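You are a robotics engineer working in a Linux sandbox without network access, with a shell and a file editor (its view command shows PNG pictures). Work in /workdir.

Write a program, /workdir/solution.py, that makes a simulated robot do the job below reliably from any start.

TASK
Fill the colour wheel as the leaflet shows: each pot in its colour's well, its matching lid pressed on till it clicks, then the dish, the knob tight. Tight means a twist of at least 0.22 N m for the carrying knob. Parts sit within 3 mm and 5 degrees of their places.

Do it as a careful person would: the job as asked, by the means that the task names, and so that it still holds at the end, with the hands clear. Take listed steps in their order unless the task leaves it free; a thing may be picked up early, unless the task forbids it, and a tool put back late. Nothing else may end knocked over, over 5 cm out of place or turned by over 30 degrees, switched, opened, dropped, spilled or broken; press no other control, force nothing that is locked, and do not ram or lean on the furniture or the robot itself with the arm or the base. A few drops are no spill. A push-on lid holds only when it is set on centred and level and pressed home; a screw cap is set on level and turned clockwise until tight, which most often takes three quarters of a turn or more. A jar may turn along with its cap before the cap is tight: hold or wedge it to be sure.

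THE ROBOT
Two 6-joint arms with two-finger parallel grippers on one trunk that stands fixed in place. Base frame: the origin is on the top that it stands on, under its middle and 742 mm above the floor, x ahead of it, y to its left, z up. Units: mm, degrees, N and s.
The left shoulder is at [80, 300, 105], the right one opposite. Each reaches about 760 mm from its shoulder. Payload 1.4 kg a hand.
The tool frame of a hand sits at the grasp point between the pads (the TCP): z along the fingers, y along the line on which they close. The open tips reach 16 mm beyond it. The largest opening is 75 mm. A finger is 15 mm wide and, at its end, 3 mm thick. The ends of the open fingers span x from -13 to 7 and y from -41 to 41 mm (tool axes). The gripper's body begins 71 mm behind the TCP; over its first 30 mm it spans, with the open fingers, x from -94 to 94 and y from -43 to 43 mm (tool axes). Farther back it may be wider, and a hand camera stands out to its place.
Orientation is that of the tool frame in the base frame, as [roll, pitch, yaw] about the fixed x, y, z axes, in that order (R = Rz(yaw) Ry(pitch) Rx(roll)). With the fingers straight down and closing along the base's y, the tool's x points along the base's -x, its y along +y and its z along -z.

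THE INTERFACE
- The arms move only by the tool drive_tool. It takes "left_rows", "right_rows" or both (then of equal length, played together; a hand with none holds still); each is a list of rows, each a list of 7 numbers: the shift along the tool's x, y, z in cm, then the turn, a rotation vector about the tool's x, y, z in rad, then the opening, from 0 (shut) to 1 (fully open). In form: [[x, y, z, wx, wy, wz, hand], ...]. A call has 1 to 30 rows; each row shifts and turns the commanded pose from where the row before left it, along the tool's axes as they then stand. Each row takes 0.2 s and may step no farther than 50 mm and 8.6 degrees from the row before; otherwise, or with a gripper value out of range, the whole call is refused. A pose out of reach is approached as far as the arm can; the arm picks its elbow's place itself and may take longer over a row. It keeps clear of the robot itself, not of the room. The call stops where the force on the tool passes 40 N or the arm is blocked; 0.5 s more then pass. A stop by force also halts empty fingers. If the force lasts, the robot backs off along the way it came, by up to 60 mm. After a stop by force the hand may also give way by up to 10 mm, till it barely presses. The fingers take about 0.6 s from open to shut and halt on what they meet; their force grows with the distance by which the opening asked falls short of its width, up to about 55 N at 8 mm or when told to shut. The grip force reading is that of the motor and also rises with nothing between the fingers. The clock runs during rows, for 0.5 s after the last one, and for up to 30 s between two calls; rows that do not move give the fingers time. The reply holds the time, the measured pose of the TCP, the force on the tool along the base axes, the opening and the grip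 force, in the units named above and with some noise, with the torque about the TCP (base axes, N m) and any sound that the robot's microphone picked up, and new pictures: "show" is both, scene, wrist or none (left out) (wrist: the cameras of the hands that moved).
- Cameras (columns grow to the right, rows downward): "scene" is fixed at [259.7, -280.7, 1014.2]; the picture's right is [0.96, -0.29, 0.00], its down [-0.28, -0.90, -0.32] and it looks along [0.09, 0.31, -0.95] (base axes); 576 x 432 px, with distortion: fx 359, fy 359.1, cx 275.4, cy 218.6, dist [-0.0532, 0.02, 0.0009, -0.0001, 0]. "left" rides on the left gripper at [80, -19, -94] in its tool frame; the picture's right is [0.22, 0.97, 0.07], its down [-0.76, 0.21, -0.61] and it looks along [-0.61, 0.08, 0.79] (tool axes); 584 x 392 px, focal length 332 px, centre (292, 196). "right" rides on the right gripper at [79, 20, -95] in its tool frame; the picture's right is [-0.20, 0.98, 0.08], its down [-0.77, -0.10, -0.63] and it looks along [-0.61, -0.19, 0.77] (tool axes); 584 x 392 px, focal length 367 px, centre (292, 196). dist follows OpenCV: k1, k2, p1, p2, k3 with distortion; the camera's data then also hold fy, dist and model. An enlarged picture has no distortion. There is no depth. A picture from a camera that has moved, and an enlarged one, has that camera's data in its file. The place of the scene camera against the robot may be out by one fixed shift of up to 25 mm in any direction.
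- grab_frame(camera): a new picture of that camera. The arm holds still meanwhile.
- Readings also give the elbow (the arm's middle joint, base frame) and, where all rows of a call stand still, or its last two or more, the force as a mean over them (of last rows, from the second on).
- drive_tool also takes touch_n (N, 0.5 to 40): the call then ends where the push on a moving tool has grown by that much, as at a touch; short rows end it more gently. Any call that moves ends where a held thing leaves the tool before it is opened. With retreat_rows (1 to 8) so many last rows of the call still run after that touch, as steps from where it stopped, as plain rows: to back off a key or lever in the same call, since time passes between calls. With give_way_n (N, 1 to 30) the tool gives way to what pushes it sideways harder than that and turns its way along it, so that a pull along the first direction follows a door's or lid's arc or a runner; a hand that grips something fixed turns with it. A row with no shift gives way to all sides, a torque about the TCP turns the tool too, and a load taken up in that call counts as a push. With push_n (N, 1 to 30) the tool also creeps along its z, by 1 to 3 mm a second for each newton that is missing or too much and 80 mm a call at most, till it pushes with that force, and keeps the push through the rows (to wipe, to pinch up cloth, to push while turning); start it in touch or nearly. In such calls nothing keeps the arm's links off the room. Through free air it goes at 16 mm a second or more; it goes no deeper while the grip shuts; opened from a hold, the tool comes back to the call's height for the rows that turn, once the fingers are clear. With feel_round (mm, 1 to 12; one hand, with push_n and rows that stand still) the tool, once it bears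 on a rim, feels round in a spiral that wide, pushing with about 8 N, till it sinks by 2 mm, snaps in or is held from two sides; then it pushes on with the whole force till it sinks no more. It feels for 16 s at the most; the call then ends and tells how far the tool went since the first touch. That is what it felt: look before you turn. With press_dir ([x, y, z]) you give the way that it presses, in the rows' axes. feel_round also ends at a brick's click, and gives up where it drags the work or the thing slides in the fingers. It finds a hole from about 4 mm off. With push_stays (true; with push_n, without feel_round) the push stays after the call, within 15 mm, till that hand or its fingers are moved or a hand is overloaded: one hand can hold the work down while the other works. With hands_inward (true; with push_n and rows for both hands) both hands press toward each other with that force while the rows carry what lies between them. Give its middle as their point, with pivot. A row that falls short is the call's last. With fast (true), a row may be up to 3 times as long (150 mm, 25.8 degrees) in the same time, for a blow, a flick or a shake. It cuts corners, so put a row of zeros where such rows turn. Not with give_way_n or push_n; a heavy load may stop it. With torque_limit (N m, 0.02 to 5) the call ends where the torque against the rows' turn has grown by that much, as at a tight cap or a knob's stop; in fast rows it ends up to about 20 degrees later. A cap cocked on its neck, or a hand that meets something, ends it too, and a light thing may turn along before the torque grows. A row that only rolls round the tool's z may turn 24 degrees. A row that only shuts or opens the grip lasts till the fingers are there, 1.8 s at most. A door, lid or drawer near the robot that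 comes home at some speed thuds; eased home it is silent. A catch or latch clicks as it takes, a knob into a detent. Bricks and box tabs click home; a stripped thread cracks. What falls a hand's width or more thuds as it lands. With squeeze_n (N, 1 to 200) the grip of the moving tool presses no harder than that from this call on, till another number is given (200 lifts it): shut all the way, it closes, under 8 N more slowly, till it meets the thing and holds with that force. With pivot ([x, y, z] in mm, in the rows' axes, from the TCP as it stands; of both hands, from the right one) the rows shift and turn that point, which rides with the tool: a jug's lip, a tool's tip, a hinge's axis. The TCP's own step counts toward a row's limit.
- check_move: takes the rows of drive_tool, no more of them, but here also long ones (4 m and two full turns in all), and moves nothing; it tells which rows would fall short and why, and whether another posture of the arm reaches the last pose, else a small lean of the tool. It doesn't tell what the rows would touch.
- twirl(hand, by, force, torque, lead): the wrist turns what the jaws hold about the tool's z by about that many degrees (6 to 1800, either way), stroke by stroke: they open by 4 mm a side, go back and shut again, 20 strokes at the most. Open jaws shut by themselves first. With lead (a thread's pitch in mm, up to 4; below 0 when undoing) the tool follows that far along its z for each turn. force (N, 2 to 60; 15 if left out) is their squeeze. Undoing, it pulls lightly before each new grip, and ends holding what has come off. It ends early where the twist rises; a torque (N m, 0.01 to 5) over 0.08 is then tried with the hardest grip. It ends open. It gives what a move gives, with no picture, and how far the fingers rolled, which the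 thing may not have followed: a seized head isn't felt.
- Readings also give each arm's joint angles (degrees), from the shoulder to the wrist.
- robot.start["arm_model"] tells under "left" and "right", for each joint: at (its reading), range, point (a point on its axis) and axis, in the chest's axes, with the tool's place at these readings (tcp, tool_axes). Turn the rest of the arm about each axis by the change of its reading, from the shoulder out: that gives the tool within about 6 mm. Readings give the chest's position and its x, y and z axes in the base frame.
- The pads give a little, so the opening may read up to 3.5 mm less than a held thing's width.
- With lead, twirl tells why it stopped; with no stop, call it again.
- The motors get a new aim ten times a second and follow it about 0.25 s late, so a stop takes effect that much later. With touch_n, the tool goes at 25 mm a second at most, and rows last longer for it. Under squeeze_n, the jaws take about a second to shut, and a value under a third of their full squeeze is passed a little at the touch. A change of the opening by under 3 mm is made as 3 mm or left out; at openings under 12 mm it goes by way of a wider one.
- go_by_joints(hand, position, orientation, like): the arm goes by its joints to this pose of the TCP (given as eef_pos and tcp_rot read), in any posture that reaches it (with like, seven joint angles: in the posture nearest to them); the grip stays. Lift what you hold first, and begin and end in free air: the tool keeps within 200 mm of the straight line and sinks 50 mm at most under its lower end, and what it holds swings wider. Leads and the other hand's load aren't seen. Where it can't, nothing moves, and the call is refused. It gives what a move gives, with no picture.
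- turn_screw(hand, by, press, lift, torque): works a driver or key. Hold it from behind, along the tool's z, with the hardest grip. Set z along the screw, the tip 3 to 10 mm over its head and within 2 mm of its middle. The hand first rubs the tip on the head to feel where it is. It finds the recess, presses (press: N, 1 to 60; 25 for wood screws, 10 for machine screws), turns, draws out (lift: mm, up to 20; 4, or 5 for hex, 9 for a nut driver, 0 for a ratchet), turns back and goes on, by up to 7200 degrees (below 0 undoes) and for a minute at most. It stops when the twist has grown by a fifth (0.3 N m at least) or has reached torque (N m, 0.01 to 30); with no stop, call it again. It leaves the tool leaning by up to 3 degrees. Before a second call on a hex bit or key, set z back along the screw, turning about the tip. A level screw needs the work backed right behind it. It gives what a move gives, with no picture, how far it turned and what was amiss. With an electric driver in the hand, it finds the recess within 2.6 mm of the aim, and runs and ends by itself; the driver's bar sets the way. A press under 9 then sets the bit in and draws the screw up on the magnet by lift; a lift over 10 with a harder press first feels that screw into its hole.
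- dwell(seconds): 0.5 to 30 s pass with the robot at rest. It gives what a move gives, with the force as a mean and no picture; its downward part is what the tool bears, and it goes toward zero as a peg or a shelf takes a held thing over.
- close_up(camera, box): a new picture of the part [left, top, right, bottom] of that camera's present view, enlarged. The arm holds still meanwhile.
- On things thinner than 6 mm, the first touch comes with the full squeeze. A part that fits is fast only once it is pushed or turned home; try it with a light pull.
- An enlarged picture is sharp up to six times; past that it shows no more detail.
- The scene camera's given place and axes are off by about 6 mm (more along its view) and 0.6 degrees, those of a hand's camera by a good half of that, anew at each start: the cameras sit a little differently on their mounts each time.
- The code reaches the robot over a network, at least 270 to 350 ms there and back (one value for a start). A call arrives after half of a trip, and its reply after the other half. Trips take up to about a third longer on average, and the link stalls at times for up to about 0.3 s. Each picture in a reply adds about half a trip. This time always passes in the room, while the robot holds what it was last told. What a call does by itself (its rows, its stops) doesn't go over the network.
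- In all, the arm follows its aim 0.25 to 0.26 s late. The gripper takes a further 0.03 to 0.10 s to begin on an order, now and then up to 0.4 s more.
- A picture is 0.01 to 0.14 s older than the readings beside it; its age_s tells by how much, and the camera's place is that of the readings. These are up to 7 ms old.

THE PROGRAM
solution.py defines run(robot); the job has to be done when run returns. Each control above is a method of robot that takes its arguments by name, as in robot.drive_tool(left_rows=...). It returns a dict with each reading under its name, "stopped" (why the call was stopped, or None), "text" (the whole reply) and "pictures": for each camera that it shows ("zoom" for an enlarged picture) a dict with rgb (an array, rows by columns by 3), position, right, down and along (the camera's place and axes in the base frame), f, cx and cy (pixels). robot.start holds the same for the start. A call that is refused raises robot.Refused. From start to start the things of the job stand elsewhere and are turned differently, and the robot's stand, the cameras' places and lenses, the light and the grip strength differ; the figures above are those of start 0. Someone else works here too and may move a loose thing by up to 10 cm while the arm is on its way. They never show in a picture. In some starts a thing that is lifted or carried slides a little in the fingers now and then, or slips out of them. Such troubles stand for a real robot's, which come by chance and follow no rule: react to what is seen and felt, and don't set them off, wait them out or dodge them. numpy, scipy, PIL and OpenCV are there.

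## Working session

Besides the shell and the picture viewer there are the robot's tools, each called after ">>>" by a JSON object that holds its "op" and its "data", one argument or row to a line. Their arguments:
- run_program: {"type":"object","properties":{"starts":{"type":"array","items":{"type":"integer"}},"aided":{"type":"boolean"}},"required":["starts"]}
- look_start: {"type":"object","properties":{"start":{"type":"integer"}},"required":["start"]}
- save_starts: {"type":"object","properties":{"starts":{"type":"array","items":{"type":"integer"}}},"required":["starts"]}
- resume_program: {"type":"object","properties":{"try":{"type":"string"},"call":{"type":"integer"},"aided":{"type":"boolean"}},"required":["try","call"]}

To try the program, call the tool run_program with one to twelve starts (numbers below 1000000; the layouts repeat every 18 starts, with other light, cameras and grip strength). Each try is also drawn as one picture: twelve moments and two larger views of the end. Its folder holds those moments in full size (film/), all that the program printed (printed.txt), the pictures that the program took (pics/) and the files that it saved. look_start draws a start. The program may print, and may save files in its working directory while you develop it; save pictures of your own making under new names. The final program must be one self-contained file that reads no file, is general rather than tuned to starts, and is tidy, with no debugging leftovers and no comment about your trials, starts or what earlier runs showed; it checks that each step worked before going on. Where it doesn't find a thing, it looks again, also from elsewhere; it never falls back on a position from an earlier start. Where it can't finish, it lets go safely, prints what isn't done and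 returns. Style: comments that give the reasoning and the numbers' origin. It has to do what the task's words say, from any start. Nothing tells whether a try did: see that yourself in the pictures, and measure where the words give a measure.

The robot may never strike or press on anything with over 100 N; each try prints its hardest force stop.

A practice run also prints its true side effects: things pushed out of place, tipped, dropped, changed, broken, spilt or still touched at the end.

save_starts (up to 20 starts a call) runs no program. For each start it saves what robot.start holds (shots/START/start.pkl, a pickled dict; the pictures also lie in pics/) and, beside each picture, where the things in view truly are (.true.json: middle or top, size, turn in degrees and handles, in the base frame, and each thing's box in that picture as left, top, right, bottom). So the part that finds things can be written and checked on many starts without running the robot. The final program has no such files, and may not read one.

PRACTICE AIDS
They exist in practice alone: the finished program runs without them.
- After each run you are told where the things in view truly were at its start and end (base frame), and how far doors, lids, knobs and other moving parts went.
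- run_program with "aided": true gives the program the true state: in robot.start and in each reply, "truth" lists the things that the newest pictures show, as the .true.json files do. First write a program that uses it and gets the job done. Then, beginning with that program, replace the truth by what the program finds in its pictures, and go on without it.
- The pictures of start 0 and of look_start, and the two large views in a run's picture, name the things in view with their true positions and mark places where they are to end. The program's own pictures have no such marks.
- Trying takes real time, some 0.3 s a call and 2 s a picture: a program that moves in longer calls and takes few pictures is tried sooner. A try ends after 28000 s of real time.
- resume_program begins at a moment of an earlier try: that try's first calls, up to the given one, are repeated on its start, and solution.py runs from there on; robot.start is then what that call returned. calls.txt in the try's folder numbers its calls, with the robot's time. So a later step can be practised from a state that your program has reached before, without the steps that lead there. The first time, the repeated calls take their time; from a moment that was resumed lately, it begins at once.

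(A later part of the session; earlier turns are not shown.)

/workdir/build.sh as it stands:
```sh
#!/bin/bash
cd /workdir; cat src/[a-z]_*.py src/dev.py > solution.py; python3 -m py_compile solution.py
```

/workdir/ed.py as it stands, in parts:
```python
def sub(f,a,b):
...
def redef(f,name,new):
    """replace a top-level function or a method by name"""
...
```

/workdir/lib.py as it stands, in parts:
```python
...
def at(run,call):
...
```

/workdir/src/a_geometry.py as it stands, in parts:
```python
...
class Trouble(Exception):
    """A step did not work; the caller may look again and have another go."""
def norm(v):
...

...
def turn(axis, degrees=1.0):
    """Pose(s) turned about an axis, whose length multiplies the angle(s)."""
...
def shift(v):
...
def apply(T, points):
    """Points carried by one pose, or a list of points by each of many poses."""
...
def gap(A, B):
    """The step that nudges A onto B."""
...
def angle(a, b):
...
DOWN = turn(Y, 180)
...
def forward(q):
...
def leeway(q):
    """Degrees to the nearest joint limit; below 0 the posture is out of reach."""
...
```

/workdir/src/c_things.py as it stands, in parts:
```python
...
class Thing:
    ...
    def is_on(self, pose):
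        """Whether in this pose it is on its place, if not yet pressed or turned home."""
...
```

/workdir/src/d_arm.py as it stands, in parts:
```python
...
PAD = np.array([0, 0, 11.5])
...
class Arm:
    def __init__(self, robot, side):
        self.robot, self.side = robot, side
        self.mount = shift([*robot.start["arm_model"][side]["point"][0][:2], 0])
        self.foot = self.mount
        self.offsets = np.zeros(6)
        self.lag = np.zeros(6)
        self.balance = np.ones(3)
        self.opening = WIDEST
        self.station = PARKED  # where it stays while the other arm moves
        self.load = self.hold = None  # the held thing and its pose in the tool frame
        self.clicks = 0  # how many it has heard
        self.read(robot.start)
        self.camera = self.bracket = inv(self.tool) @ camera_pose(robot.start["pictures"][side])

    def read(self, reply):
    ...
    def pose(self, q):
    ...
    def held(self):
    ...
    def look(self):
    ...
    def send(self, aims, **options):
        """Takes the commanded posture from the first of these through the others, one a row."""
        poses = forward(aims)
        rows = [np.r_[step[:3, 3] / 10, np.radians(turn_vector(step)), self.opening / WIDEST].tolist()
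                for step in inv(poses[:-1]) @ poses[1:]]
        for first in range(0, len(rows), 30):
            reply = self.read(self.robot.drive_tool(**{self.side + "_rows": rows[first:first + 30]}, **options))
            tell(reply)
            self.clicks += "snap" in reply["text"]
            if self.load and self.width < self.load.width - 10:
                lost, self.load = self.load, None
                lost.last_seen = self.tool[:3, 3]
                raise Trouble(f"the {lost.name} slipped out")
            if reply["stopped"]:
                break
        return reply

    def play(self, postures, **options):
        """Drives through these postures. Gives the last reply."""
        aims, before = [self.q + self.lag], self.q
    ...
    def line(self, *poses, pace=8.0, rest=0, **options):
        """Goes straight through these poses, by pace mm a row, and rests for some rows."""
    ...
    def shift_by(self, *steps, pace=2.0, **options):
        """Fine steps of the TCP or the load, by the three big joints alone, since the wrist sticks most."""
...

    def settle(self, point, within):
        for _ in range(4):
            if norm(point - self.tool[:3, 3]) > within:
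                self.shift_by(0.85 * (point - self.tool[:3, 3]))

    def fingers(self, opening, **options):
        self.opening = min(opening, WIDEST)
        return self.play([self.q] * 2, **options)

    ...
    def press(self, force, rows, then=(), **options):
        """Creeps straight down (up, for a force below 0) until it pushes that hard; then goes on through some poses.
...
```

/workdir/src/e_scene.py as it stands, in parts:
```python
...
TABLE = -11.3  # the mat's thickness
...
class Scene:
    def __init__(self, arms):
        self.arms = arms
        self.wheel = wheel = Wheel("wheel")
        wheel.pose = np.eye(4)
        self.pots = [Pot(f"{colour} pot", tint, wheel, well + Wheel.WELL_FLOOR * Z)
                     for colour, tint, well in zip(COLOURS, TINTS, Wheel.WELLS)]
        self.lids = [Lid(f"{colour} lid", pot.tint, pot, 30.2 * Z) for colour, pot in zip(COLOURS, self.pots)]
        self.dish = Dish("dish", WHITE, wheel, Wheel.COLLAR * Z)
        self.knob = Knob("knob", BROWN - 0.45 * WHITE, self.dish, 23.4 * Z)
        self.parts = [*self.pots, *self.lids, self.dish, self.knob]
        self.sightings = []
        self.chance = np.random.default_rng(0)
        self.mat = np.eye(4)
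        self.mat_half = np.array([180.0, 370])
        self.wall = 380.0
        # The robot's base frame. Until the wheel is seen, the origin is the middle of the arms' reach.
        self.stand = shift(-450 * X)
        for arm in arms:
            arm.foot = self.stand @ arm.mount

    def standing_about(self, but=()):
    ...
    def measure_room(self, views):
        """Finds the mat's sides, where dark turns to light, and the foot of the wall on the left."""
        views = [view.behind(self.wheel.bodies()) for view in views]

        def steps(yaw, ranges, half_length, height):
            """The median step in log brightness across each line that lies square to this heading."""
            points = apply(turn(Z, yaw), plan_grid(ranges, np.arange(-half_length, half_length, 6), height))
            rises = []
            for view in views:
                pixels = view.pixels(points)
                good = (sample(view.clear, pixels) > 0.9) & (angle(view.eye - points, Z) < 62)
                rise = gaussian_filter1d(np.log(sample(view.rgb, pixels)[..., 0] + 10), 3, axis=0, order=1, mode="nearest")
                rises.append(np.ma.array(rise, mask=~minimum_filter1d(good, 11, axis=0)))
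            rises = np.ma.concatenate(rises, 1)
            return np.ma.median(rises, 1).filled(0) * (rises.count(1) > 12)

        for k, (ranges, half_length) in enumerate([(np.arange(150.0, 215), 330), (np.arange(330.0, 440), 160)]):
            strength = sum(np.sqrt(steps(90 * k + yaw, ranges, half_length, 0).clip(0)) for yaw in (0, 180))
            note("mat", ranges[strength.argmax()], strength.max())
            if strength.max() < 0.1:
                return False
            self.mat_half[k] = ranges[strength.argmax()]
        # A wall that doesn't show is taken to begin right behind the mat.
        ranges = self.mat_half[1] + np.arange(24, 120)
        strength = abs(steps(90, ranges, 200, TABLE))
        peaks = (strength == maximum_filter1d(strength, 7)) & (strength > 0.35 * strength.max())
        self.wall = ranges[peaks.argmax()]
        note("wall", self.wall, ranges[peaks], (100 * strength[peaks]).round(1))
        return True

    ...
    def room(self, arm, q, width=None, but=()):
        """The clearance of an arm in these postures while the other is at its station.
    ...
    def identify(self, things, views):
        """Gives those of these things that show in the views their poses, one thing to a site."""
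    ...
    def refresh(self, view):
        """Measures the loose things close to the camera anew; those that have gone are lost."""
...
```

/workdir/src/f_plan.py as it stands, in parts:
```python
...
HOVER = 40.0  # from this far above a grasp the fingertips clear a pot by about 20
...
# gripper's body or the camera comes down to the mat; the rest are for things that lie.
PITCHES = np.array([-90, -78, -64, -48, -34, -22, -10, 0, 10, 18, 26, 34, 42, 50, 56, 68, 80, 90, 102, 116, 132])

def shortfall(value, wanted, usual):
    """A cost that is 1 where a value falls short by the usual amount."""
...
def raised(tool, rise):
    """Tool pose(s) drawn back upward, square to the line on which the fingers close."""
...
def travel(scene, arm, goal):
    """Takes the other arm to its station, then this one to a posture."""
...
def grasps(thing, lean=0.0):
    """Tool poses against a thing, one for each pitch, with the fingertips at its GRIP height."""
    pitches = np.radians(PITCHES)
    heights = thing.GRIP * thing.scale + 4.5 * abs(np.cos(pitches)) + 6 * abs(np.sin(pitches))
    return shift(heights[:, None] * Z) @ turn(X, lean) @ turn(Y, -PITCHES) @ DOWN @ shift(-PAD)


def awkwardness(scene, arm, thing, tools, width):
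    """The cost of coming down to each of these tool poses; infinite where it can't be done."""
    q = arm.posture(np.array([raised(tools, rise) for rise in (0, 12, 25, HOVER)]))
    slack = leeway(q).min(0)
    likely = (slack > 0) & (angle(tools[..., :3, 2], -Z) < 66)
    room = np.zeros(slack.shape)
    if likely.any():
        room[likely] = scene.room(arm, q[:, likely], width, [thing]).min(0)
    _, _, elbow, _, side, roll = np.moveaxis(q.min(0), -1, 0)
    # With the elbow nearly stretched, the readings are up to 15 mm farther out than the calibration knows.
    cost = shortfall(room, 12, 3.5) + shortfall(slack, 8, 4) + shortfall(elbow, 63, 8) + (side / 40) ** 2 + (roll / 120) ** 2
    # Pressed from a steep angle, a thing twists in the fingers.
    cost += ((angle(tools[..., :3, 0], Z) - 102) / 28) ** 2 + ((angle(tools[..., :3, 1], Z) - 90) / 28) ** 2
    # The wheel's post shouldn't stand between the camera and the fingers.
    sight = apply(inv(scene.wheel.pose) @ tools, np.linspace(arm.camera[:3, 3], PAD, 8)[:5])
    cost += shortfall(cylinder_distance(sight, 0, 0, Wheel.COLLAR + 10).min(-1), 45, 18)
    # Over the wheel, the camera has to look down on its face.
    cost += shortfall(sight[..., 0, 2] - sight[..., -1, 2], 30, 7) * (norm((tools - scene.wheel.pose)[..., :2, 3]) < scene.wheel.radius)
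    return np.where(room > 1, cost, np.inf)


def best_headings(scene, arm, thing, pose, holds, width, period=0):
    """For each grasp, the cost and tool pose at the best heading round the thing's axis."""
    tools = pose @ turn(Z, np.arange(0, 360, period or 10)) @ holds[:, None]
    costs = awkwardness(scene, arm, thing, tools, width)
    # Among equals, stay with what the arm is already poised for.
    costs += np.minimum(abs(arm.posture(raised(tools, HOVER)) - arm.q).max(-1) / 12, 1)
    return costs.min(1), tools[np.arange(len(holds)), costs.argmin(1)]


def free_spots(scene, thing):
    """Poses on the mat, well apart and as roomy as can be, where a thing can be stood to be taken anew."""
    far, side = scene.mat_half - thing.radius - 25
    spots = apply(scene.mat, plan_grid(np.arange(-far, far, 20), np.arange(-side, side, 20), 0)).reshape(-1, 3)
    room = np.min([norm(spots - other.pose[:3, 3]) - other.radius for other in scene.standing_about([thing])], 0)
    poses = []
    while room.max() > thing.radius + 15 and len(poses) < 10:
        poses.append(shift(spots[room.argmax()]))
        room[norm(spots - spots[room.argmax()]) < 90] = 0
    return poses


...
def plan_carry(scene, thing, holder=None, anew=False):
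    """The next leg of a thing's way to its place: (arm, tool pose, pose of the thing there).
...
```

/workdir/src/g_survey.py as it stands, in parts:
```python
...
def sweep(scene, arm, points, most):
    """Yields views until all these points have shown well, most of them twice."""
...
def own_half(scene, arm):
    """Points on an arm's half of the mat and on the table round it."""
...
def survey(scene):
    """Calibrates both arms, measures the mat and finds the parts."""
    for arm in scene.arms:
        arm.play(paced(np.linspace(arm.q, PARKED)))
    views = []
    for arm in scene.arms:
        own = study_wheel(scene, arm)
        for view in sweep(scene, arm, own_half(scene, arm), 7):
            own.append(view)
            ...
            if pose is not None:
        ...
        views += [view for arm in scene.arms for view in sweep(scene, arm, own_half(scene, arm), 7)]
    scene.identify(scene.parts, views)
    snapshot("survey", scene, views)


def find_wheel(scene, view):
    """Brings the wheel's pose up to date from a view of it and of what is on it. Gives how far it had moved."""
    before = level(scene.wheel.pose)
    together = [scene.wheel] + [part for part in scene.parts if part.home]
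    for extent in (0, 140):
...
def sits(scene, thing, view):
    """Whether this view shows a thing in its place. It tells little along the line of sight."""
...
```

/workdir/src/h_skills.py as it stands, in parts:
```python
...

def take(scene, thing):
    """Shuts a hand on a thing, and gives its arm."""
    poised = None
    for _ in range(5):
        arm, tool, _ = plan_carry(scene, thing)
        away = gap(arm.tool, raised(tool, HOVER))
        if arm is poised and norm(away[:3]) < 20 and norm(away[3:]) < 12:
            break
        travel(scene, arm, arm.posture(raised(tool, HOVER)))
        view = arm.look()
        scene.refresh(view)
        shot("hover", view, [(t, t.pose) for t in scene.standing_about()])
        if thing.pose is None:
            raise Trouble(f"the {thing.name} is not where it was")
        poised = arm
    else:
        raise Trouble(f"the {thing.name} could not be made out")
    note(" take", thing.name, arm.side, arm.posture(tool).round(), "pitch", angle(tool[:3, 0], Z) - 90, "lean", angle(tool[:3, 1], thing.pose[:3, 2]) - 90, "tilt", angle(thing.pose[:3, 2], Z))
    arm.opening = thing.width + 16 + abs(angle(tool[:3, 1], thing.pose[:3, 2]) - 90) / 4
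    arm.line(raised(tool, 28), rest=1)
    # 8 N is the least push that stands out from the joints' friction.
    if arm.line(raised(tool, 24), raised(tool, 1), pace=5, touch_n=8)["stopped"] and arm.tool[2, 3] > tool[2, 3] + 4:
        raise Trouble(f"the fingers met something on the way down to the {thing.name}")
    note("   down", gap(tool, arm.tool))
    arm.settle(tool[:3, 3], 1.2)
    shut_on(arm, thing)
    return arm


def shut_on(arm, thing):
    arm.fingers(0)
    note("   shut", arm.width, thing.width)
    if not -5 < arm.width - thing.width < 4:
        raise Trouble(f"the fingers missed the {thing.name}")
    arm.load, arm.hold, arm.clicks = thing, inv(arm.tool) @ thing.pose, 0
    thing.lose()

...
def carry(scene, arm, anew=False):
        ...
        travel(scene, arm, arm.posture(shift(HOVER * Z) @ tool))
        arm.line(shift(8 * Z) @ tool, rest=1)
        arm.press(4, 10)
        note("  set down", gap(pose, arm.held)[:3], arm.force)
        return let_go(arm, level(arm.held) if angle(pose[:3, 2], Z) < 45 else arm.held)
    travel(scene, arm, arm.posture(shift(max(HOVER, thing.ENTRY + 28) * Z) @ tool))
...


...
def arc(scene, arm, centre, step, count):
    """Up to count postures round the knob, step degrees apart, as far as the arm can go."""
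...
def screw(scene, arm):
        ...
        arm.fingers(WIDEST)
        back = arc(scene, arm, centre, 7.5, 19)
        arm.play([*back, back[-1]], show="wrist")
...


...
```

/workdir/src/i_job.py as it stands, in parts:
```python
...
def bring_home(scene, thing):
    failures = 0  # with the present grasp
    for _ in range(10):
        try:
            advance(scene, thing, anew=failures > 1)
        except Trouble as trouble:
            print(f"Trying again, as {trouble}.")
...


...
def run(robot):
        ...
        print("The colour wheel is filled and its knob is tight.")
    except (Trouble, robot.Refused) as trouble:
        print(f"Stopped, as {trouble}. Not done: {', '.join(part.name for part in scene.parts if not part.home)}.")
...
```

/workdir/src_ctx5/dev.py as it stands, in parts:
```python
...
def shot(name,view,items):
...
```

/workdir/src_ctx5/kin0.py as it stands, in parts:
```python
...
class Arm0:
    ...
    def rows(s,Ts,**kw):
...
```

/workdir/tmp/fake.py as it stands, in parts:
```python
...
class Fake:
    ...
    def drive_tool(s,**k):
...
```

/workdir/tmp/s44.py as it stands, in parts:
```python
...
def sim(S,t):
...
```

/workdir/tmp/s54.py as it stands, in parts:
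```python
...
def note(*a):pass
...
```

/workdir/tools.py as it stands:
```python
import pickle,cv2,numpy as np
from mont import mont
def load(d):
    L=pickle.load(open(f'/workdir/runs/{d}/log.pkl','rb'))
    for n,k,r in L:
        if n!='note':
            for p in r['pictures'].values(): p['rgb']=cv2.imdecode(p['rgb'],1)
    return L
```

View /workdir/tmp/a.png

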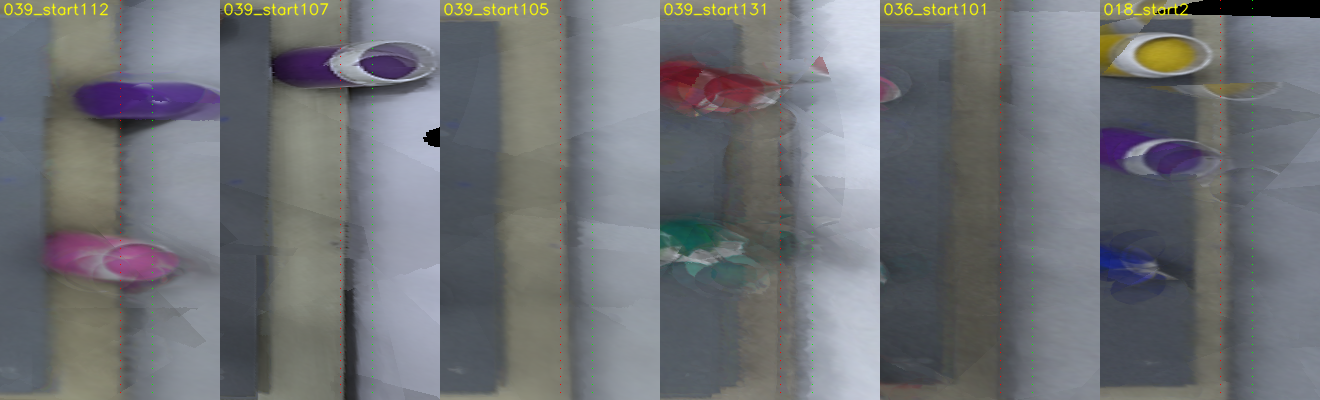

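```bash
cd /workdir && cat > tmp/e.py <<'E'
from ed import *
sub('e_','''        # A wall that doesn't show is taken to begin right behind the mat.
        ranges = self.mat_half[1] + np.arange(24, 120)
        strength = abs(steps(90, ranges, 200, TABLE))
        peaks = (strength == maximum_filter1d(strength, 7)) & (strength > 0.35 * strength.max())
        self.wall = ranges[peaks.argmax()]
''','''        # The wall brightens where it rises from the gap behind the table; by touch, it is 2 to 8 farther.
        # A wall that doesn't show is taken to begin right behind the mat.
        ranges = self.mat_half[1] + np.arange(20, 120)
        strength = steps(90, ranges, 200, TABLE)
        peaks = (strength == maximum_filter1d(strength, 7)) & (strength > 0.5 * strength.max())
        self.wall = ranges[peaks.argmax()] + 2
''')
sub('f_','102, 116, 132])','102, 116, 132, 140])')
sub('f_','''    # Over the wheel, the camera has to look down on its face.
    cost += shortfall(sight[..., 0, 2] - sight[..., -1, 2], 30, 7) * (norm((tools - scene.wheel.pose)[..., :2, 3]) < scene.wheel.radius)
''','''    # Over the wheel, the camera has to look down on its face.
    over_wheel = norm((tools - scene.wheel.pose)[..., :2, 3]) < scene.wheel.radius
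    cost += over_wheel * shortfall(pitch, -5, 6)
    for posture in arm.shunned:
        cost += 8 * np.exp(-(norm(q[0] - posture) / 20) ** 2)
''')
sub('f_','''    cost += ((angle(tools[..., :3, 0], Z) - 102) / 28) ** 2 + ((angle(tools[..., :3, 1], Z) - 90) / 28) ** 2
''','''    pitch, lean = (angle(tools[..., :3, axis], Z) - 90 for axis in (0, 1))
    cost += ((pitch - 12) / 28) ** 2 + (lean / 28) ** 2
''')
sub('d_','''        self.clicks = 0  # how''','''        self.shunned = []  # postures in which a grasp has failed
        self.clicks = 0  # how''')
sub('f_','''    # Among equals, stay''','''    if thing is scene.knob and thing.is_on(pose):
        # It has to be turned through 80 degrees at least, and a steep grasp won't carry the torque.
        costs = maximum_filter1d(costs, 9, mode="wrap") + shortfall(-angle(tools[..., :3, 2], -Z), -20, 4)
    # Among equals, stay''')
E
./py tmp/e.py; cat > tmp/s52.py <<'E'
from s44 import *
S=at('037_start112',142);S.wall=432
for n in('purple pot','pink pot'):
    t=S.by[n];print(n,t.pose[:3,3],t.pose[:3,2])
    try: sim(S,t)
    except Trouble as e: print(e)
E
./py tmp/s52.py;  grep -n "plan knob" runs/037_start131/notes.txt | head -3; cat > tmp/s53.py <<'E'
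from lib import *
T=turn(Y,-40)@DOWN;print(T,angle(T[:3,0],Z)-90,apply(T,[84,0,-100]))
E
./py tmp/s53.py
```

```text
purple pot [-102.51  397.03    9.52] [ 0.    1.   -0.07]
  plan purple pot  cost inf direct inf stops 171
the purple pot is out of the hands' reach
pink pot [ 50.87 396.57 -13.91] [0. 0. 1.]
  plan pink pot  cost 15.12 direct 15.12 stops 11
  plan pink pot held cost 6.3 direct 6.3 stops 1
left [ 20.  21. 107.  41.  42.  74.] [-18.   3. 128.   7.  -3.  -2.] pitch 42 43 [56. 57. 15.] tilt 1.0 2
660:[511 1286s]   plan knob  cost 24.94 direct inf stops 91
662:[514 1306s]   plan knob  cost 11.43 direct 11.43 stops 11
664:[516 1314s]   plan knob  cost 10.7 direct 10.7 stops 11
[[-0.77  0.    0.64  0.  ]
 [ 0.    1.    0.    0.  ]
 [-0.64  0.   -0.77  0.  ]
 [ 0.    0.    0.    1.  ]] 40.0 [-128.63    0.     22.61]
```

```bash
cd /workdir && cat > tmp/e.py <<'E'
from ed import *
sub('f_','np.array([-90, -78,','np.array([-122, -116, -90, -78,')
sub('f_','102, 116, 132, 140])','102, 116, 128, 134])')
sub('f_','''    return shift(heights[:, None] * Z)''','''    heights[abs(PITCHES) > 110] = 8  # from beyond its foot, for a pot that lies with its mouth to the wall
    return shift(heights[:, None] * Z)''')
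E
./py tmp/e.py; cat > tmp/s53.py <<'E'
from lib import *
S=at('037_start112',142);S.wall=432;t=S.by['purple pot'];a=S.arms[0];a.shunned=[]
for h in (6,9,12):
 for p in (-128,-124,-120,-116,-112,124,128,132,136,140):
  T=t.pose@turn(Z,np.arange(0,360,10))@shift(h*Z)@turn(Y,-p)@DOWN@shift(-PAD);q=a.posture(T);r=S.room(a,q,55,[t]);r[leeway(q)<0]=-99;k=r.argmax();print(h,p,r[k].round(1),q[k].round(),(angle(T[k,:3,0],Z)-90).round(),awkwardness(S,a,t,T,55).min().round())
E
./py tmp/s53.py
```

```text
6 -128 -4.7 [  19.  -12.  155.   21.   32. -102.] -33.0 inf
6 -124 -13.4 [  16.   25.  121.   68.   37. -101.] -22.0 inf
6 -120 -22.7 [  17.   33.  112.   79.   36. -101.] -15.0 inf
6 -116 -33.1 [  18.   34.  109.   81.   33. -102.] -12.0 inf
6 -112 -43.3 [  20.   35.  107.   83.   30. -103.] -10.0 inf
6 124 -22.0 [27. 37. 99. 81. 46. 68.] 17.0 inf
6 128 -15.4 [ 25.  35. 101.  79.  49.  69.] 20.0 inf
6 132 -8.7 [ 23.  34. 104.  77.  51.  69.] 22.0 inf
6 136 -1.9 [ 22.  33. 107.  75.  54.  69.] 24.0 inf
6 140 4.5 [ 28. -12. 146.  26.  43.  61.] 46.0 7.0
9 -128 -7.1 [  21.  -19.  162.   10.   30. -103.] -31.0 inf
9 -124 -16.4 [  17.   25.  121.   68.   38. -102.] -22.0 inf
9 -120 -25.7 [  17.   33.  112.   79.   36. -101.] -15.0 inf
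9 -116 -36.1 [  19.   34.  109.   81.   33. -102.] -12.0 inf
9 -112 -46.3 [  21.   35.  107.   83.   31. -103.] -10.0 inf
9 124 -25.0 [27. 37. 98. 81. 46. 68.] 17.0 inf
9 128 -18.4 [ 25.  35. 101.  79.  49.  68.] 20.0 inf
9 132 -11.7 [ 24.  34. 104.  77.  52.  68.] 22.0 inf
9 136 -4.8 [ 22.  33. 107.  74.  55.  69.] 24.0 inf
9 140 1.5 [ 29. -11. 146.  25.  43.  61.] 46.0 12.0
12 -128 -10.1 [  22.  -19.  162.    9.   29. -104.] -31.0 inf
12 -124 -18.4 [  16.   33.  115.   76.   39. -101.] -17.0 inf
12 -120 -28.7 [  18.   33.  112.   78.   37. -102.] -15.0 inf
12 -116 -39.1 [  19.   34.  109.   81.   34. -103.] -12.0 inf
12 -112 -49.3 [  21.   35.  106.   83.   31. -103.] -10.0 inf
12 124 -28.0 [28. 37. 98. 81. 47. 67.] 17.0 inf
12 128 -21.4 [ 26.  35. 101.  79.  49.  68.] 20.0 inf
12 132 -14.7 [ 24.  34. 104.  76.  52.  68.] 22.0 inf
12 136 -7.6 [ 22.  42. 100.  84.  57.  71.] 18.0 inf
12 140 -1.4 [ 30. -11. 146.  24.  43.  60.] 46.0 inf
```

```bash
cd /workdir && sed -i 's/for p in (-128.*):/for p in (-132,140,142,144,146,148):/' tmp/s53.py && ./py tmp/s53.py
```

```text
6 -132 1.8 [  15.   -4.  150.   28.   39. -100.] -38.0 13.0
6 140 4.5 [ 28. -12. 146.  26.  43.  61.] 46.0 7.0
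6 142 7.5 [ 32. -28. 161.   8.  37.  63.] 44.0 4.0
6 144 4.9 [ 34. -34. 169.  -2.  35.  65.] 41.0 9.0
6 146 1.4 [ 32. -33. 170.  -4.  38.  66.] 42.0 17.0
6 148 -6.6 [ 27. -26. 163.   4.  45.  66.] 49.0 inf
9 -132 1.6 [  16.   -4.  150.   27.   38. -101.] -38.0 14.0
9 140 1.5 [ 29. -11. 146.  25.  43.  61.] 46.0 12.0
9 142 4.8 [ 30. -20. 154.  15.  41.  61.] 47.0 7.0
9 144 4.7 [ 35. -33. 169.  -3.  34.  64.] 41.0 9.0
9 146 1.2 [ 33. -33. 170.  -5.  37.  65.] 42.0 17.0
9 148 -6.8 [ 28. -25. 164.   3.  45.  65.] 49.0 inf
12 -132 -0.3 [  17.   -4.  150.   26.   38. -102.] -38.0 inf
12 140 -1.4 [ 30. -11. 146.  24.  43.  60.] 46.0 inf
12 142 2.0 [ 28. -11. 147.  23.  45.  60.] 48.0 11.0
12 144 4.4 [ 36. -33. 169.  -4.  33.  63.] 41.0 10.0
12 146 1.0 [ 34. -32. 170.  -6.  36.  64.] 42.0 inf
12 148 -7.0 [ 29. -25. 164.   2.  44.  64.] 49.0 inf
```

```bash
cd /workdir && cat > tmp/e.py <<'E'
from ed import *
sub('f_','np.array([-122, -116, -90, -78,','np.array([-132, -90, -78,')
sub('f_','102, 116, 128, 134])','102, 116, 132, 140, 143, 146])')
sub('f_','abs(PITCHES) > 110','abs(PITCHES) > 125')
redef('d_','Arm.settle','''    def settle(self, point, within):
        """Creeps up on a point close by, but not against a push."""
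        rest = self.force
        for _ in range(4):
            step = point - self.tool[:3, 3]
            if norm(step) > within and norm(self.force - rest) < 9:
                self.shift_by(np.clip(0.85 * step, -3, 3))
''')
sub('d_','''            if reply["stopped"]:
                break
        return reply
''','''            if reply["stopped"]:
                return reply
        if "out of reach" in reply["text"] and norm((forward(self.q) - poses[-1])[:3, 3]) > 8:
            raise Trouble("the robot was in its own way")
        return reply
''')
redef('h_','take','''def take(scene, thing):
    """Shuts a hand on a thing, and gives its arm. The grasp is planned anew from a look just above it."""
    poised = None
    for _ in range(5):
        arm, tool, _ = plan_carry(scene, thing)
        away = gap(arm.tool, raised(tool, HOVER))
        try:
            if arm is poised and norm(away[:3]) < 20 and norm(away[3:]) < 12:
                come_down(arm, thing, tool)
                shut_on(arm, thing)
                return arm
            travel(scene, arm, arm.posture(raised(tool, HOVER)))
            view = arm.look()
            scene.refresh(view)
            shot("hover", view, [(t, t.pose) for t in scene.standing_about()])
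            if thing.pose is None:
                raise Trouble(f"the {thing.name} is not where it was")
        except Trouble:
            arm.shunned.append(arm.posture(tool))
            raise
        poised = arm
    raise Trouble(f"the {thing.name} could not be made out")


def come_down(arm, thing, tool):
    """Lowers the fingers round a thing, 8 mm clear of it."""
    note(" take", thing.name, arm.side, arm.posture(tool).round(), "pitch", angle(tool[:3, 0], Z) - 90, "lean", angle(tool[:3, 1], thing.pose[:3, 2]) - 90, "tilt", angle(thing.pose[:3, 2], Z))
    arm.opening = thing.width + 16 + abs(angle(tool[:3, 1], thing.pose[:3, 2]) - 90) / 4
    arm.line(raised(tool, 28), rest=1)
    # 8 N is the least push that stands out from the joints' friction.
    stopped = arm.line(raised(tool, 24), raised(tool, 1), pace=5, touch_n=8)["stopped"]
    if arm.tool[2, 3] > tool[2, 3] + (4 if stopped else 8):
        raise Trouble(f"the fingers met something on the way down to the {thing.name}")
    note("   down", gap(tool, arm.tool))
    arm.settle(tool[:3, 3], 1.2)
''')
sub('h_','arc(scene, arm, centre, 7.5, 19)','arc(scene, arm, centre, 6.5, 22)')
sub('d_','''            reply = self.read(self.robot.drive_tool(**{self.side + "_rows": rows[first:first + 30]}, **options))
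''','''            try:
                reply = self.read(self.robot.drive_tool(**{self.side + "_rows": rows[first:first + 30]}, **options))
            except self.robot.Refused as refusal:
                raise Trouble(f"a move was refused ({refusal})") from refusal
''')
sub('i_','except (Trouble, robot.Refused) as trouble','except Trouble as trouble')
sub('i_','''    failures = 0  # with the present grasp
''','''    for arm in scene.arms:
        arm.shunned = []
    failures = 0  # with the present grasp
''')
E
./py tmp/e.py; sed -n 655,720p runs/037_start131/notes.txt | cut -c1-200 | grep -vE "] +(hold|wheel|base) " | head -40; cat runs/037_start131/printed.txt | tail -3; ./py tmp/s52.py
```

```text
[504 1271s]   peck [-0.6 -0.2 0.5 -0.1 0.1] seen 0.25 [2.4 2.2 0.6]
[509 1279s]   check dish [ 0.2 0.1 -0.1 0.1 -0.1 0. ] 0.7 0.04
[511 1286s]   check dish [ 0.1 0.1 -0.2 -0. -0.2 -0. ] 0.82 0.16
[511 1286s]   plan knob  cost 24.94 direct inf stops 91
[514 1306s]    see knob 0.51 [28.6 0.8 1.4] at [-199.1 71. 9.3] tilt 89.06
[514 1306s]   plan knob  cost 11.43 direct 11.43 stops 11
[516 1314s]    see knob 0.67 [ 0.1 -1.6 -2.7] at [-199. 69.4 6.5] tilt 90.02
[516 1314s]   plan knob  cost 10.7 direct 10.7 stops 11
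[516 1314s]  take knob left [-63. -17. 148. 20. 31. 62.] pitch 41.24 lean 0.0 tilt 90.02
[518 1319s]    down [-0.5 0. 1.2 -0. 0.1 0.1]
[522 1325s]    shut 33.4 34.35
[524 1328s]   plan knob held cost 8.73 direct 8.73 stops 1
[524 1328s]  put knob final [-55. 36. 76. 59. 44. -99.]
[528 1342s]   levelled [ 0.3 0.4 -3.8 0.9 0.6 -0. ]
[530 1346s]   poised 0 [0.9 0.2 7.7 0.6 0.4] 0.0
[531 1349s]     > left hand out of reach, approached as far as the arm can: row 11 (row 11: joint 6 at its end (1 is at the shoulder); short by 0.0 mm and 0.0 degrees)
[531 1349s]   set on [ 1. 2. 11.6 0.9 -1.4] [-3. -2.7 2.3]
[532 1351s]   pulled 1.93 [-0.5 -0.1 13.2 0.2 0.1] [-1. 0.2 -3.1]
[534 1354s]   stroke -0.06 [-0.1 -2.5 2.6] 0.04 32.7 wheel 0.05
[538 1366s] cpu 149.96
Stopped, as row 2 steps farther than a row can; nothing moved. Not done: knob.
purple pot [-102.51  397.03    9.52] [ 0.    1.   -0.07]
  plan purple pot  cost 29.36 direct inf stops 171
  plan purple pot held cost 22.25 direct inf stops 171
left [ 32. -27. 162.   6.  38.  62.] [-72.  33.  98.  -1.  22.  30.] pitch 45 52 [-153. -300.   20.] tilt 90.0 27
  plan purple pot  cost 15.67 direct 15.67 stops 11
  plan purple pot held cost 7.3 direct 7.3 stops 1
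right [ -7.  31. 109.  71.  33. -13.] [ 63.  40.  79.  14. -20. -15.] pitch -37 50 [-1. 80. 14.] tilt 1.0 2
pink pot [ 50.87 396.57 -13.91] [0. 0. 1.]
  plan pink pot  cost 15.12 direct 15.12 stops 11
  plan pink pot held cost 6.3 direct 6.3 stops 1
left [ 20.  21. 107.  41.  42.  74.] [-18.   3. 128.   7.  -3.  -2.] pitch 42 43 [56. 57. 15.] tilt 1.0 2
```

```bash
cd /workdir && cat > tmp/e.py <<'E'
from ed import *
sub('h_','''        arm.line(shift(8 * Z) @ tool, rest=1)
        arm.press(4, 10)
        note("  set down", gap(pose, arm.held)[:3], arm.force)
''','''        arm.press(4, 21)
        note("  set down", gap(pose, arm.held)[:3], arm.force)
        if arm.held[2, 3] > pose[2, 3] + 9:
            scene.blocked.append(pose[:3, 3])
            raise Trouble(f"something is in the {thing.name}'s way on the mat")
''')
sub('f_','''    poses = []
    while room''','''    for spot in scene.blocked:
        room[norm(spots - spot) < 70] = 0
    poses = []
    while room''')
sub('e_','''        self.sightings = []
''','''        self.sightings = []
        self.blocked = []  # spots on the mat that turned out not to be free
''')
sub('g_','''    scene.identify(scene.parts, views)
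''','''    scene.identify(scene.parts, views)
    for arm in scene.arms:
        missing = [part for part in scene.parts if part.pose is None]
        note("missing", [part.name for part in missing]) if missing else None
        if missing:
            views += sweep(scene, arm, own_half(scene, arm), 7)
            scene.identify(missing, views)
''')
E
./py tmp/e.py; ./build.sh; cat > tmp/s52.py <<'E'
from s44 import *
S=at('037_start131',516);S.wall=434;sim(S,S.knob)
E
./py tmp/s52.py; cat > sum.sh <<'E'
#!/bin/bash
for d in runs/$1*; do echo "== $d L$(( ${d##*start} % 18 ))"; grep -hE "TROUBLE|missing|Traceback|Error|stopped in row.*limit at|out of reach|thud| search " $d/notes.txt | cut -c1-${W:-150} | head -${N:-14}; grep -h twist $d/notes.txt | tail -1; echo "pecks $(grep -c ' peck ' $d/notes.txt) snaps $(grep -c 'snap' $d/notes.txt) setdowns $(grep -c 'set down' $d/notes.txt) strokes $(grep -c ' stroke ' $d/notes.txt) $(grep -h ' cpu' $d/notes.txt)"; done
E
chmod +x sum.sh
```

```text
  plan knob  cost 29.84 direct 74.3 stops 91
  plan knob held cost 27.65 direct inf stops 91
left [-63. -17. 148.  20.  31.  62.] [ -8.  23. 107.  67.  20. -42.] pitch 41 -28 [-136.  332.    4.] tilt 20.0 14
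  plan knob  cost 17.2 direct 17.2 stops 11
  plan knob held cost 15.58 direct 15.58 stops 11
left [ 11. -19. 145.  19.  -2.   3.] [-36.  24.  79.  43.  -1.   5.] pitch 34 34 [ 1.  0. 90.] tilt 0.0 2
```

>>> {"op": "run_program", "data": {
  "starts": [148,149]
}}

```text
start 148: the program ran to its end; ended at 1166 s after 328 calls; force stops 0; side effects: none; picture: runs/042_start148/film.png
truly, at the start (base frame, mm): red paint pot middle [401.0, 325.0, 21.0], turned 160.0 degrees; orange paint pot middle [279.0, 341.0, 21.0], turned -91.0 degrees; yellow paint pot middle [520.0, 40.0, 21.0], turned 82.0 degrees; green paint pot middle [158.0, 300.0, 15.0], turned -24.0 degrees; teal paint pot middle [313.0, 259.0, 21.0], turned -118.0 degrees; blue paint pot middle [525.0, 258.0, 21.0], turned 8.0 degrees; purple paint pot middle [233.0, 508.0, 11.0], turned -173.0 degrees; pink paint pot middle [386.0, 507.0, 9.0], turned 62.0 degrees; mixing dish middle [518.0, -128.0, 15.0], turned 111.0 degrees; red pot lid middle [207.0, 188.0, 9.0], turned -45.0 degrees; yellow pot lid middle [365.0, -60.0, 9.0], turned -162.0 degrees; green pot lid middle [367.0, -212.0, 9.0], turned -80.0 degrees; teal pot lid middle [228.0, 27.0, 9.0], turned 35.0 degrees; blue pot lid middle [214.0, 128.0, 9.0], turned 149.0 degrees; purple pot lid middle [262.0, -123.0, 9.0], turned -80.0 degrees; pink pot lid middle [354.0, -122.0, 9.0], turned -69.0 degrees
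truly, at the end (base frame, mm): red paint pot middle [462.0, 120.0, 37.0], turned 104.0 degrees; orange paint pot middle [446.0, 62.0, 37.0], turned -125.0 degrees; yellow paint pot middle [391.0, 31.0, 37.0], turned 52.0 degrees; green paint pot middle [333.0, 49.0, 37.0], turned -156.0 degrees; teal paint pot middle [303.0, 102.0, 37.0], turned -158.0 degrees; blue paint pot middle [319.0, 160.0, 37.0], turned -36.0 degrees; purple paint pot middle [233.0, 508.0, 11.0], turned -173.0 degrees; pink paint pot middle [386.0, 507.0, 9.0], turned 62.0 degrees; mixing dish middle [518.0, -128.0, 15.0], turned 111.0 degrees; red pot lid middle [207.0, 188.0, 9.0], turned -45.0 degrees; yellow pot lid middle [366.0, -60.0, 9.0], turned -162.0 degrees; teal pot lid middle [228.0, 27.0, 9.0], turned 35.0 degrees; blue pot lid middle [214.0, 128.0, 9.0], turned 149.0 degrees; purple pot lid middle [262.0, -123.0, 9.0], turned -80.0 degrees; pink pot lid middle [354.0, -122.0, 9.0], turned -69.0 degrees; carrying knob middle [471.0, 395.0, 17.0], turned 18.0 degrees
Trying again, as the robot was in its own way.
Trying again, as the purple pot is out of the hands' reach.
Trying again, as the purple pot is out of the hands' reach.
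Trying again, as the purple pot is out of the hands' reach.
Trying again, as the purple pot is out of the hands' reach.
Trying again, as the purple pot is out of the hands' reach.
Trying again, as the purple pot is out of the hands' reach.
Trying again, as the purple pot is out of the hands' reach.
Trying again, as the purple pot is out of the hands' reach.
Trying again, as the purple pot is out of the hands' reach.
Trying again, as the purple pot is out of the hands' reach.
Stopped, as the purple pot could not be put in its place. Not done: purple pot, pink pot, red lid, orange lid, yellow lid, green lid, teal lid, blue lid, purple lid, pink lid, dish, knob.

start 149: the program ran to its end; ended at 2855 s after 876 calls; force stops 0; side effects: none; picture: runs/042_start149/film.png
truly, at the start (base frame, mm): red paint pot middle [343.0, 375.0, 29.0], turned 134.0 degrees; orange paint pot middle [230.0, -54.0, 18.0], turned -92.0 degrees; yellow paint pot middle [366.0, 308.0, 29.0], turned -131.0 degrees; green paint pot middle [491.0, 314.0, 29.0], turned 58.0 degrees; teal paint pot middle [493.0, 370.0, 29.0], turned 17.0 degrees; blue paint pot middle [628.0, 262.0, 29.0], turned 101.0 degrees; purple paint pot middle [278.0, 167.0, 29.0], turned 43.0 degrees; pink paint pot middle [401.0, 205.0, 29.0], turned -167.0 degrees; mixing dish middle [465.0, -192.0, 22.0], turned 126.0 degrees; red pot lid middle [356.0, -188.0, 17.0], turned 172.0 degrees; orange pot lid middle [279.0, -375.0, 13.0], turned -169.0 degrees; yellow pot lid middle [286.0, -252.0, 17.0], turned -20.0 degrees; green pot lid middle [344.0, -257.0, 17.0], turned 37.0 degrees; blue pot lid middle [527.0, -336.0, 17.0], turned -38.0 degrees; purple pot lid middle [445.0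, -301.0, 17.0], turned -9.0 degrees; pink pot lid middle [301.0, -184.0, 17.0], turned -149.0 degrees
truly, at the end (base frame, mm): red paint pot middle [528.0, 9.0, 44.0], turned 85.0 degrees; orange paint pot middle [503.0, -45.0, 44.0], turned 126.0 degrees; yellow paint pot middle [447.0, -66.0, 44.0], turned -173.0 degrees; green paint pot middle [439.0, 44.0, 55.0], turned 7.0 degrees; teal paint pot middle [373.0, 14.0, 44.0], turned -32.0 degrees; blue paint pot middle [398.0, 69.0, 44.0], turned 70.0 degrees; purple paint pot middle [453.0, 89.0, 44.0], turned 51.0 degrees; pink paint pot middle [508.0, 65.0, 44.0], turned -177.0 degrees; mixing dish middle [465.0, -192.0, 22.0], turned 126.0 degrees; red pot lid middle [356.0, -188.0, 17.0], turned 172.0 degrees; orange pot lid middle [280.0, -375.0, 13.0], turned -169.0 degrees; yellow pot lid middle [286.0, -252.0, 17.0], turned -20.0 degrees; green pot lid middle [344.0, -257.0, 17.0], turned 37.0 degrees; teal pot lid middle [292.0, -112.0, 17.0], turned 130.0 degrees; blue pot lid middle [527.0, -336.0, 17.0], turned -38.0 degrees; purple pot lid middle [445.0, -301.0, 17.0], turned -9.0 degrees
Trying again, as the green pot slipped out.
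Trying again, as the green pot was not found.
Trying again, as the green pot was not found.
Trying again, as the green pot was not found.
Trying again, as the green pot was not found.
Trying again, as the green pot was not found.
Trying again, as the green pot was not found.
Trying again, as the green pot was not found.
Trying again, as the green pot was not found.
Trying again, as the green pot was not found.
Trying again, as the green pot was not found.
Trying again, as the green pot was not found.
Stopped, as the green pot could not be put in its place. Not done: green pot, red lid, orange lid, yellow lid, green lid, teal lid, blue lid, purple lid, pink lid, dish, knob.
```

```bash
cd /workdir; grep -hE "wall|purple|TROUBLE|take green|set down" runs/042_start148/notes.txt | cut -c1-200 | head -24; echo; grep -n "take green pot" -A22 runs/042_start149/notes.txt | cut -c1-260 | head -40
```

```text
[64 205s] wall 433.0 [431.] [1.8]
[122 371s] TROUBLE the robot was in its own way
[128 399s]  take green pot left [ -6. -12. 141. 66. 12. 36.] pitch -5.82 lean -24.0 tilt 26.77
[136 433s]   set down [2.2 2. 6. ] [-1.4 0.6 2.6]
[141 445s]  take green pot left [-56. 34. 81. 56. 1. 6.] pitch 9.1 lean 0.0 tilt 1.37
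[151 466s]   set down [-2.5 1.1 6.9] [-0.2 0.2 0.8]
[156 474s]  take green pot left [-57. 32. 84. 55. 1. 4.] pitch 9.47 lean 0.0 tilt 0.86
[206 574s]   set down [0.1 1.9 6.9] [-0.1 -0.2 0.9]
[225 610s]   plan purple pot  cost 27.97 direct inf stops 171
[228 634s]    see purple pot 0.57 [1.9 6.7 0.2] at [-100.8 402.7 10.5] tilt 99.98
[228 634s]   plan purple pot  cost inf direct inf stops 171
[228 634s] TROUBLE the purple pot is out of the hands' reach
[236 668s]  search purple pot 3 (np.float64(0.6850980392156862), array([-101.3,  397.5,   12.1]), np.float64(93.42602312016993))
[236 668s]   plan purple pot  cost 29.62 direct inf stops 171
[238 688s]    see purple pot 0.6 [ 0.5 4.7 -1.9] at [-100.8 402.2 10.2] tilt 101.67
[238 688s]   plan purple pot  cost inf direct inf stops 171
[238 688s] TROUBLE the purple pot is out of the hands' reach
[246 721s]  search purple pot 3 (np.float64(0.706990291262136), array([-101.7,  397.1,   10.8]), np.float64(92.79936241656604))
[246 721s]   plan purple pot  cost 28.12 direct inf stops 171
[249 745s]    see purple pot 0.6 [ 0.9 6. -0.7] at [-100.7 403.1 10.1] tilt 101.78
[249 745s]   plan purple pot  cost inf direct inf stops 171
[249 745s] TROUBLE the purple pot is out of the hands' reach
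[257 776s]  search purple pot 3 (np.float64(0.6850980392156862), array([-100.6,  397.7,   10.2]), np.float64(92.48977272865773))
[257 776s]   plan purple pot  cost 27.99 direct inf stops 171

93:[131 395s]  take green pot left [-0. 24. 95. 39. 14. 36.] pitch 27.0 lean 0.0 tilt 1.25
94-[133 400s]    down [ 2.4 0.1 0.7 -0. -0.6 0.2]
95-[138 407s]    shut 37.4 38.52
96-[140 410s]    hold [ 0.2 0. -1.3 0.4 0.3 -0.2] 0 [0.73, 0.61, 0.6, 0.61, 0.61]
97-[140 410s]   plan green pot held cost 6.73 direct 6.73 stops 1
98-[140 410s]  put green pot final [-45. 29. 85. 38. -1. 5.]
99-[141 415s]     > stopped in row 16 (left hand): the held thing left the tool; the commanded pose is now the measured one
100-[141 415s] TROUBLE the green pot slipped out
101-[144 424s]    wheel [-0.7 -1. 0.8 -0. 0.9 -0.6] 0.74
102-[144 424s]   check green pot [ 1. -0.1 0.6 -0.2 -0. 0. ] -0.17 1.1
103-[147 435s]    wheel [ 2. 0.5 -0.4 -0.2 0. 0.7] 0.79
104-[147 435s]   check green pot [ 0.7 -0.9 0.3 0.9 0.4 -0. ] 0.06 1.16
105-[150 447s]    wheel [-0.5 -0.2 -0.7 0.2 0.8 -0.4] 0.68
106-[150 447s]   check green pot [-1.8 0.8 -1.1 -4.3 -0.6 0. ] 0.21 2.25
107-[155 465s]    wheel [-0. -0. -0.9 -0. -0. 0.3] 0.77
108-[155 465s]   check green pot [-2.1 -3.4 2. 4. -1.8 0. ] 0.36 3.19
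109-[157 469s]    wheel [ 1.5 -1.1 -0. -0.1 -0.3 -0.5] 0.75
110-[157 469s]   check green pot [-0.3 -0.2 -0.1 0. -1.4 0. ] 0.07 0.36
111-[159 472s]    wheel [-0.8 -0.5 -0.7 -0.1 0.1 0.2] 0.79
112-[159 472s]   check green pot [-0.5 -1.1 -0.3 1.5 -0.6 -0. ] 0.07 1.25
113-[168 510s]  search green pot 3 None
114-[185 565s]  search green pot 10 None
115-[203 624s]  search green pot 17 None
```

View /workdir/runs/042_start149/film.png

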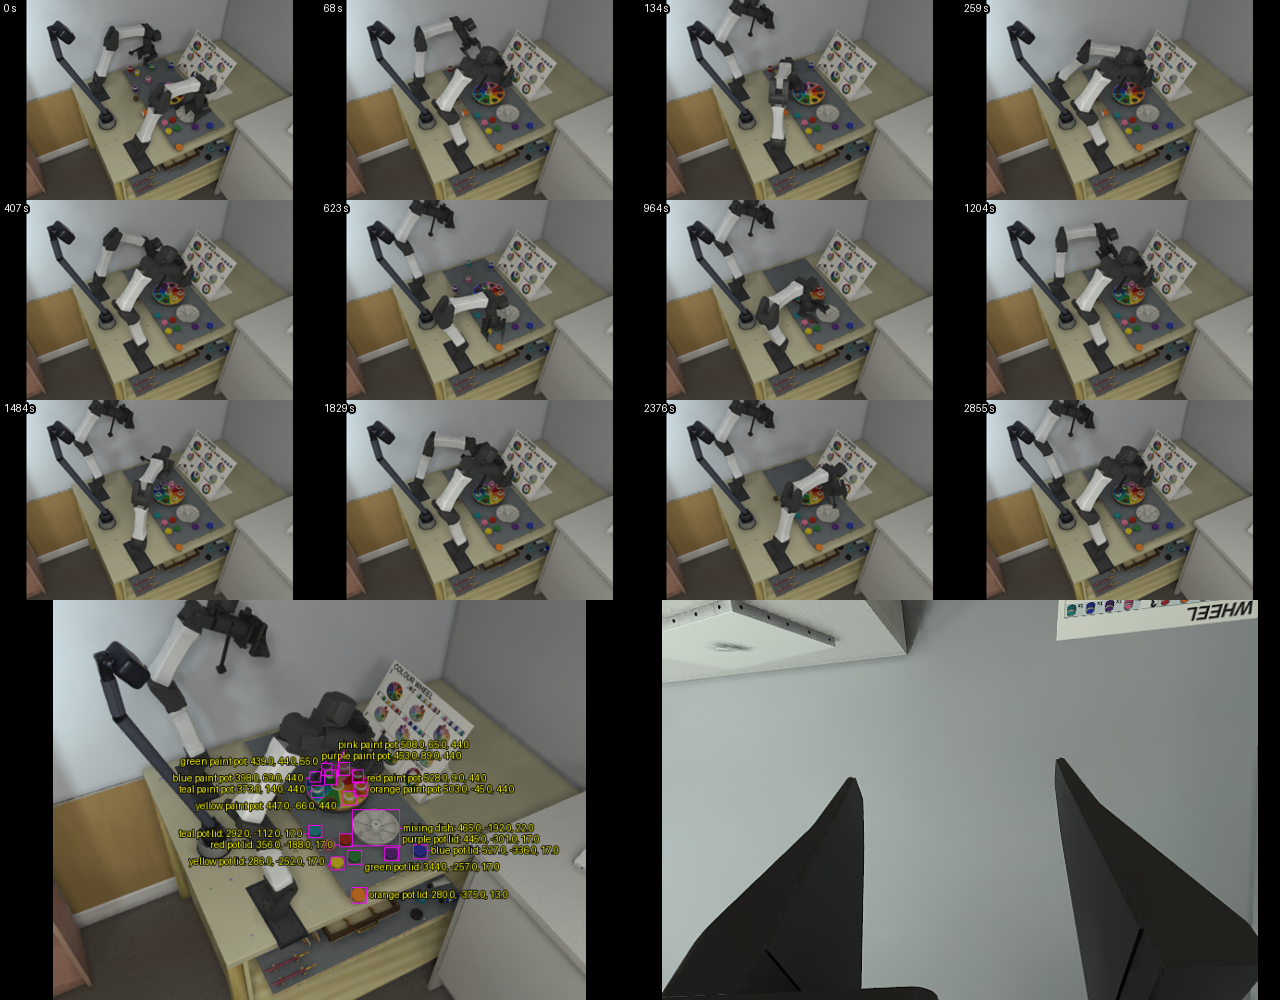

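```bash
cd /workdir
for k in pot lid dish knob; do echo $k $(grep -hE " check .*$k " runs/036_start101/notes.txt runs/037*/notes.txt runs/042_start148/notes.txt | awk '{print $(NF-1)}' | sort -n | head -42| tr '\n' ' '); done; echo empty $(grep -h "check green pot" runs/042_start149/notes.txt | awk '{print $(NF-1)}' | sort -n | tail -20| tr '\n' ' '); grep -E "^\[(14[1-9]|15[01]|19[5-9]|20[0-6]) " runs/042_start148/notes.txt | cut -c1-170; grep -h "slipped\|left the tool" runs/*/notes.txt | cut -c1-120
```

```text
pot 0.21 0.43 0.54 0.54 0.57 0.59 0.59 0.6 0.6 0.6 0.61 0.61 0.61 0.61 0.62 0.62 0.62 0.62 0.63 0.63 0.63 0.63 0.63 0.64 0.64 0.64 0.64 0.65 0.65 0.65 0.66 0.66 0.67 0.67 0.67 0.68 0.68 0.68 0.69 0.69 0.69 0.7
lid 0.26 0.34 0.34 0.34 0.37 0.4 0.4 0.4 0.41 0.41 0.42 0.46 0.47 0.49 0.49 0.49 0.49 0.5 0.5 0.5 0.51 0.51 0.51 0.51 0.52 0.52 0.53 0.53 0.54 0.54 0.54 0.54 0.54 0.55 0.56 0.56 0.57 0.57 0.59 0.6 0.6 0.6
dish 0.07 0.08 0.09 0.09 0.14 0.15 0.64 0.7 0.78 0.82 0.83 0.84
knob 0.55 0.56 0.68 0.68 0.71
empty 0.3 0.3 0.31 0.31 0.31 0.31 0.32 0.32 0.32 0.32 0.32 0.33 0.33 0.33 0.34 0.34 0.34 0.34 0.36 0.37
[141 445s]    see green pot 0.61 [ 5.3 -5.3 -1.6] at [-111.9 -135.7 -1.6] tilt 1.37
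[141 445s]   plan green pot  cost 5.3 direct 5.3 stops 1
[141 445s]  take green pot left [-56. 34. 81. 56. 1. 6.] pitch 9.1 lean 0.0 tilt 1.37
[143 450s]    down [-0.8 3.3 1.9 0.2 0.4 0.1]
[147 455s]    shut 38.3 39.26
[149 458s]    hold [ 1. -0.4 -3.4 -0.1 -0.5 0. ] 0 [0.55, 0.54, 0.53, 0.23, 0.53]
[149 458s]   plan green pot held cost 9.39 direct 10.71 stops 11
[149 458s]  put green pot [-119.4 -132.4 0. ] [-57. 33. 83. 56. 1. 4.]
[151 466s]   set down [-2.5 1.1 6.9] [-0.2 0.2 0.8]
[195 550s]    see blue pot 0.66 [ 0.9 1.7 -2.3] at [162.5 131.8 -2.2] tilt 0.74
[195 550s]   plan blue pot  cost 6.24 direct 6.24 stops 1
[195 550s]  take blue pot left [-6. 40. 71. 53. 6. 16.] pitch 17.26 lean 0.0 tilt 0.74
[197 555s]    down [-1.5 0.7 1.3 0.2 0.1 0.1]
[202 562s]    shut 38.2 39.26
[204 565s]    hold [ 0.5 0.5 -4.8 -0.2 -0.8 0.1] 0 [0.65, 0.62, 0.62, 0.16, 0.62]
[204 565s]   plan blue pot held cost 10.49 direct inf stops 11
[204 565s]  put blue pot [120.6 167.6 0. ] [-2. 30. 89. 44. 1. -0.]
[206 574s]   set down [0.1 1.9 6.9] [-0.1 -0.2 0.9]
[306 788s] TROUBLE the knob slipped out
[448 1074s]     > stopped in row 6 (left hand): the held thing left the tool; the commanded pose is now the measured one
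[448 1074s] TROUBLE the knob slipped out
[141 415s]     > stopped in row 16 (left hand): the held thing left the tool; the commanded pose is now the measured one
[141 415s] TROUBLE the green pot slipped out
```

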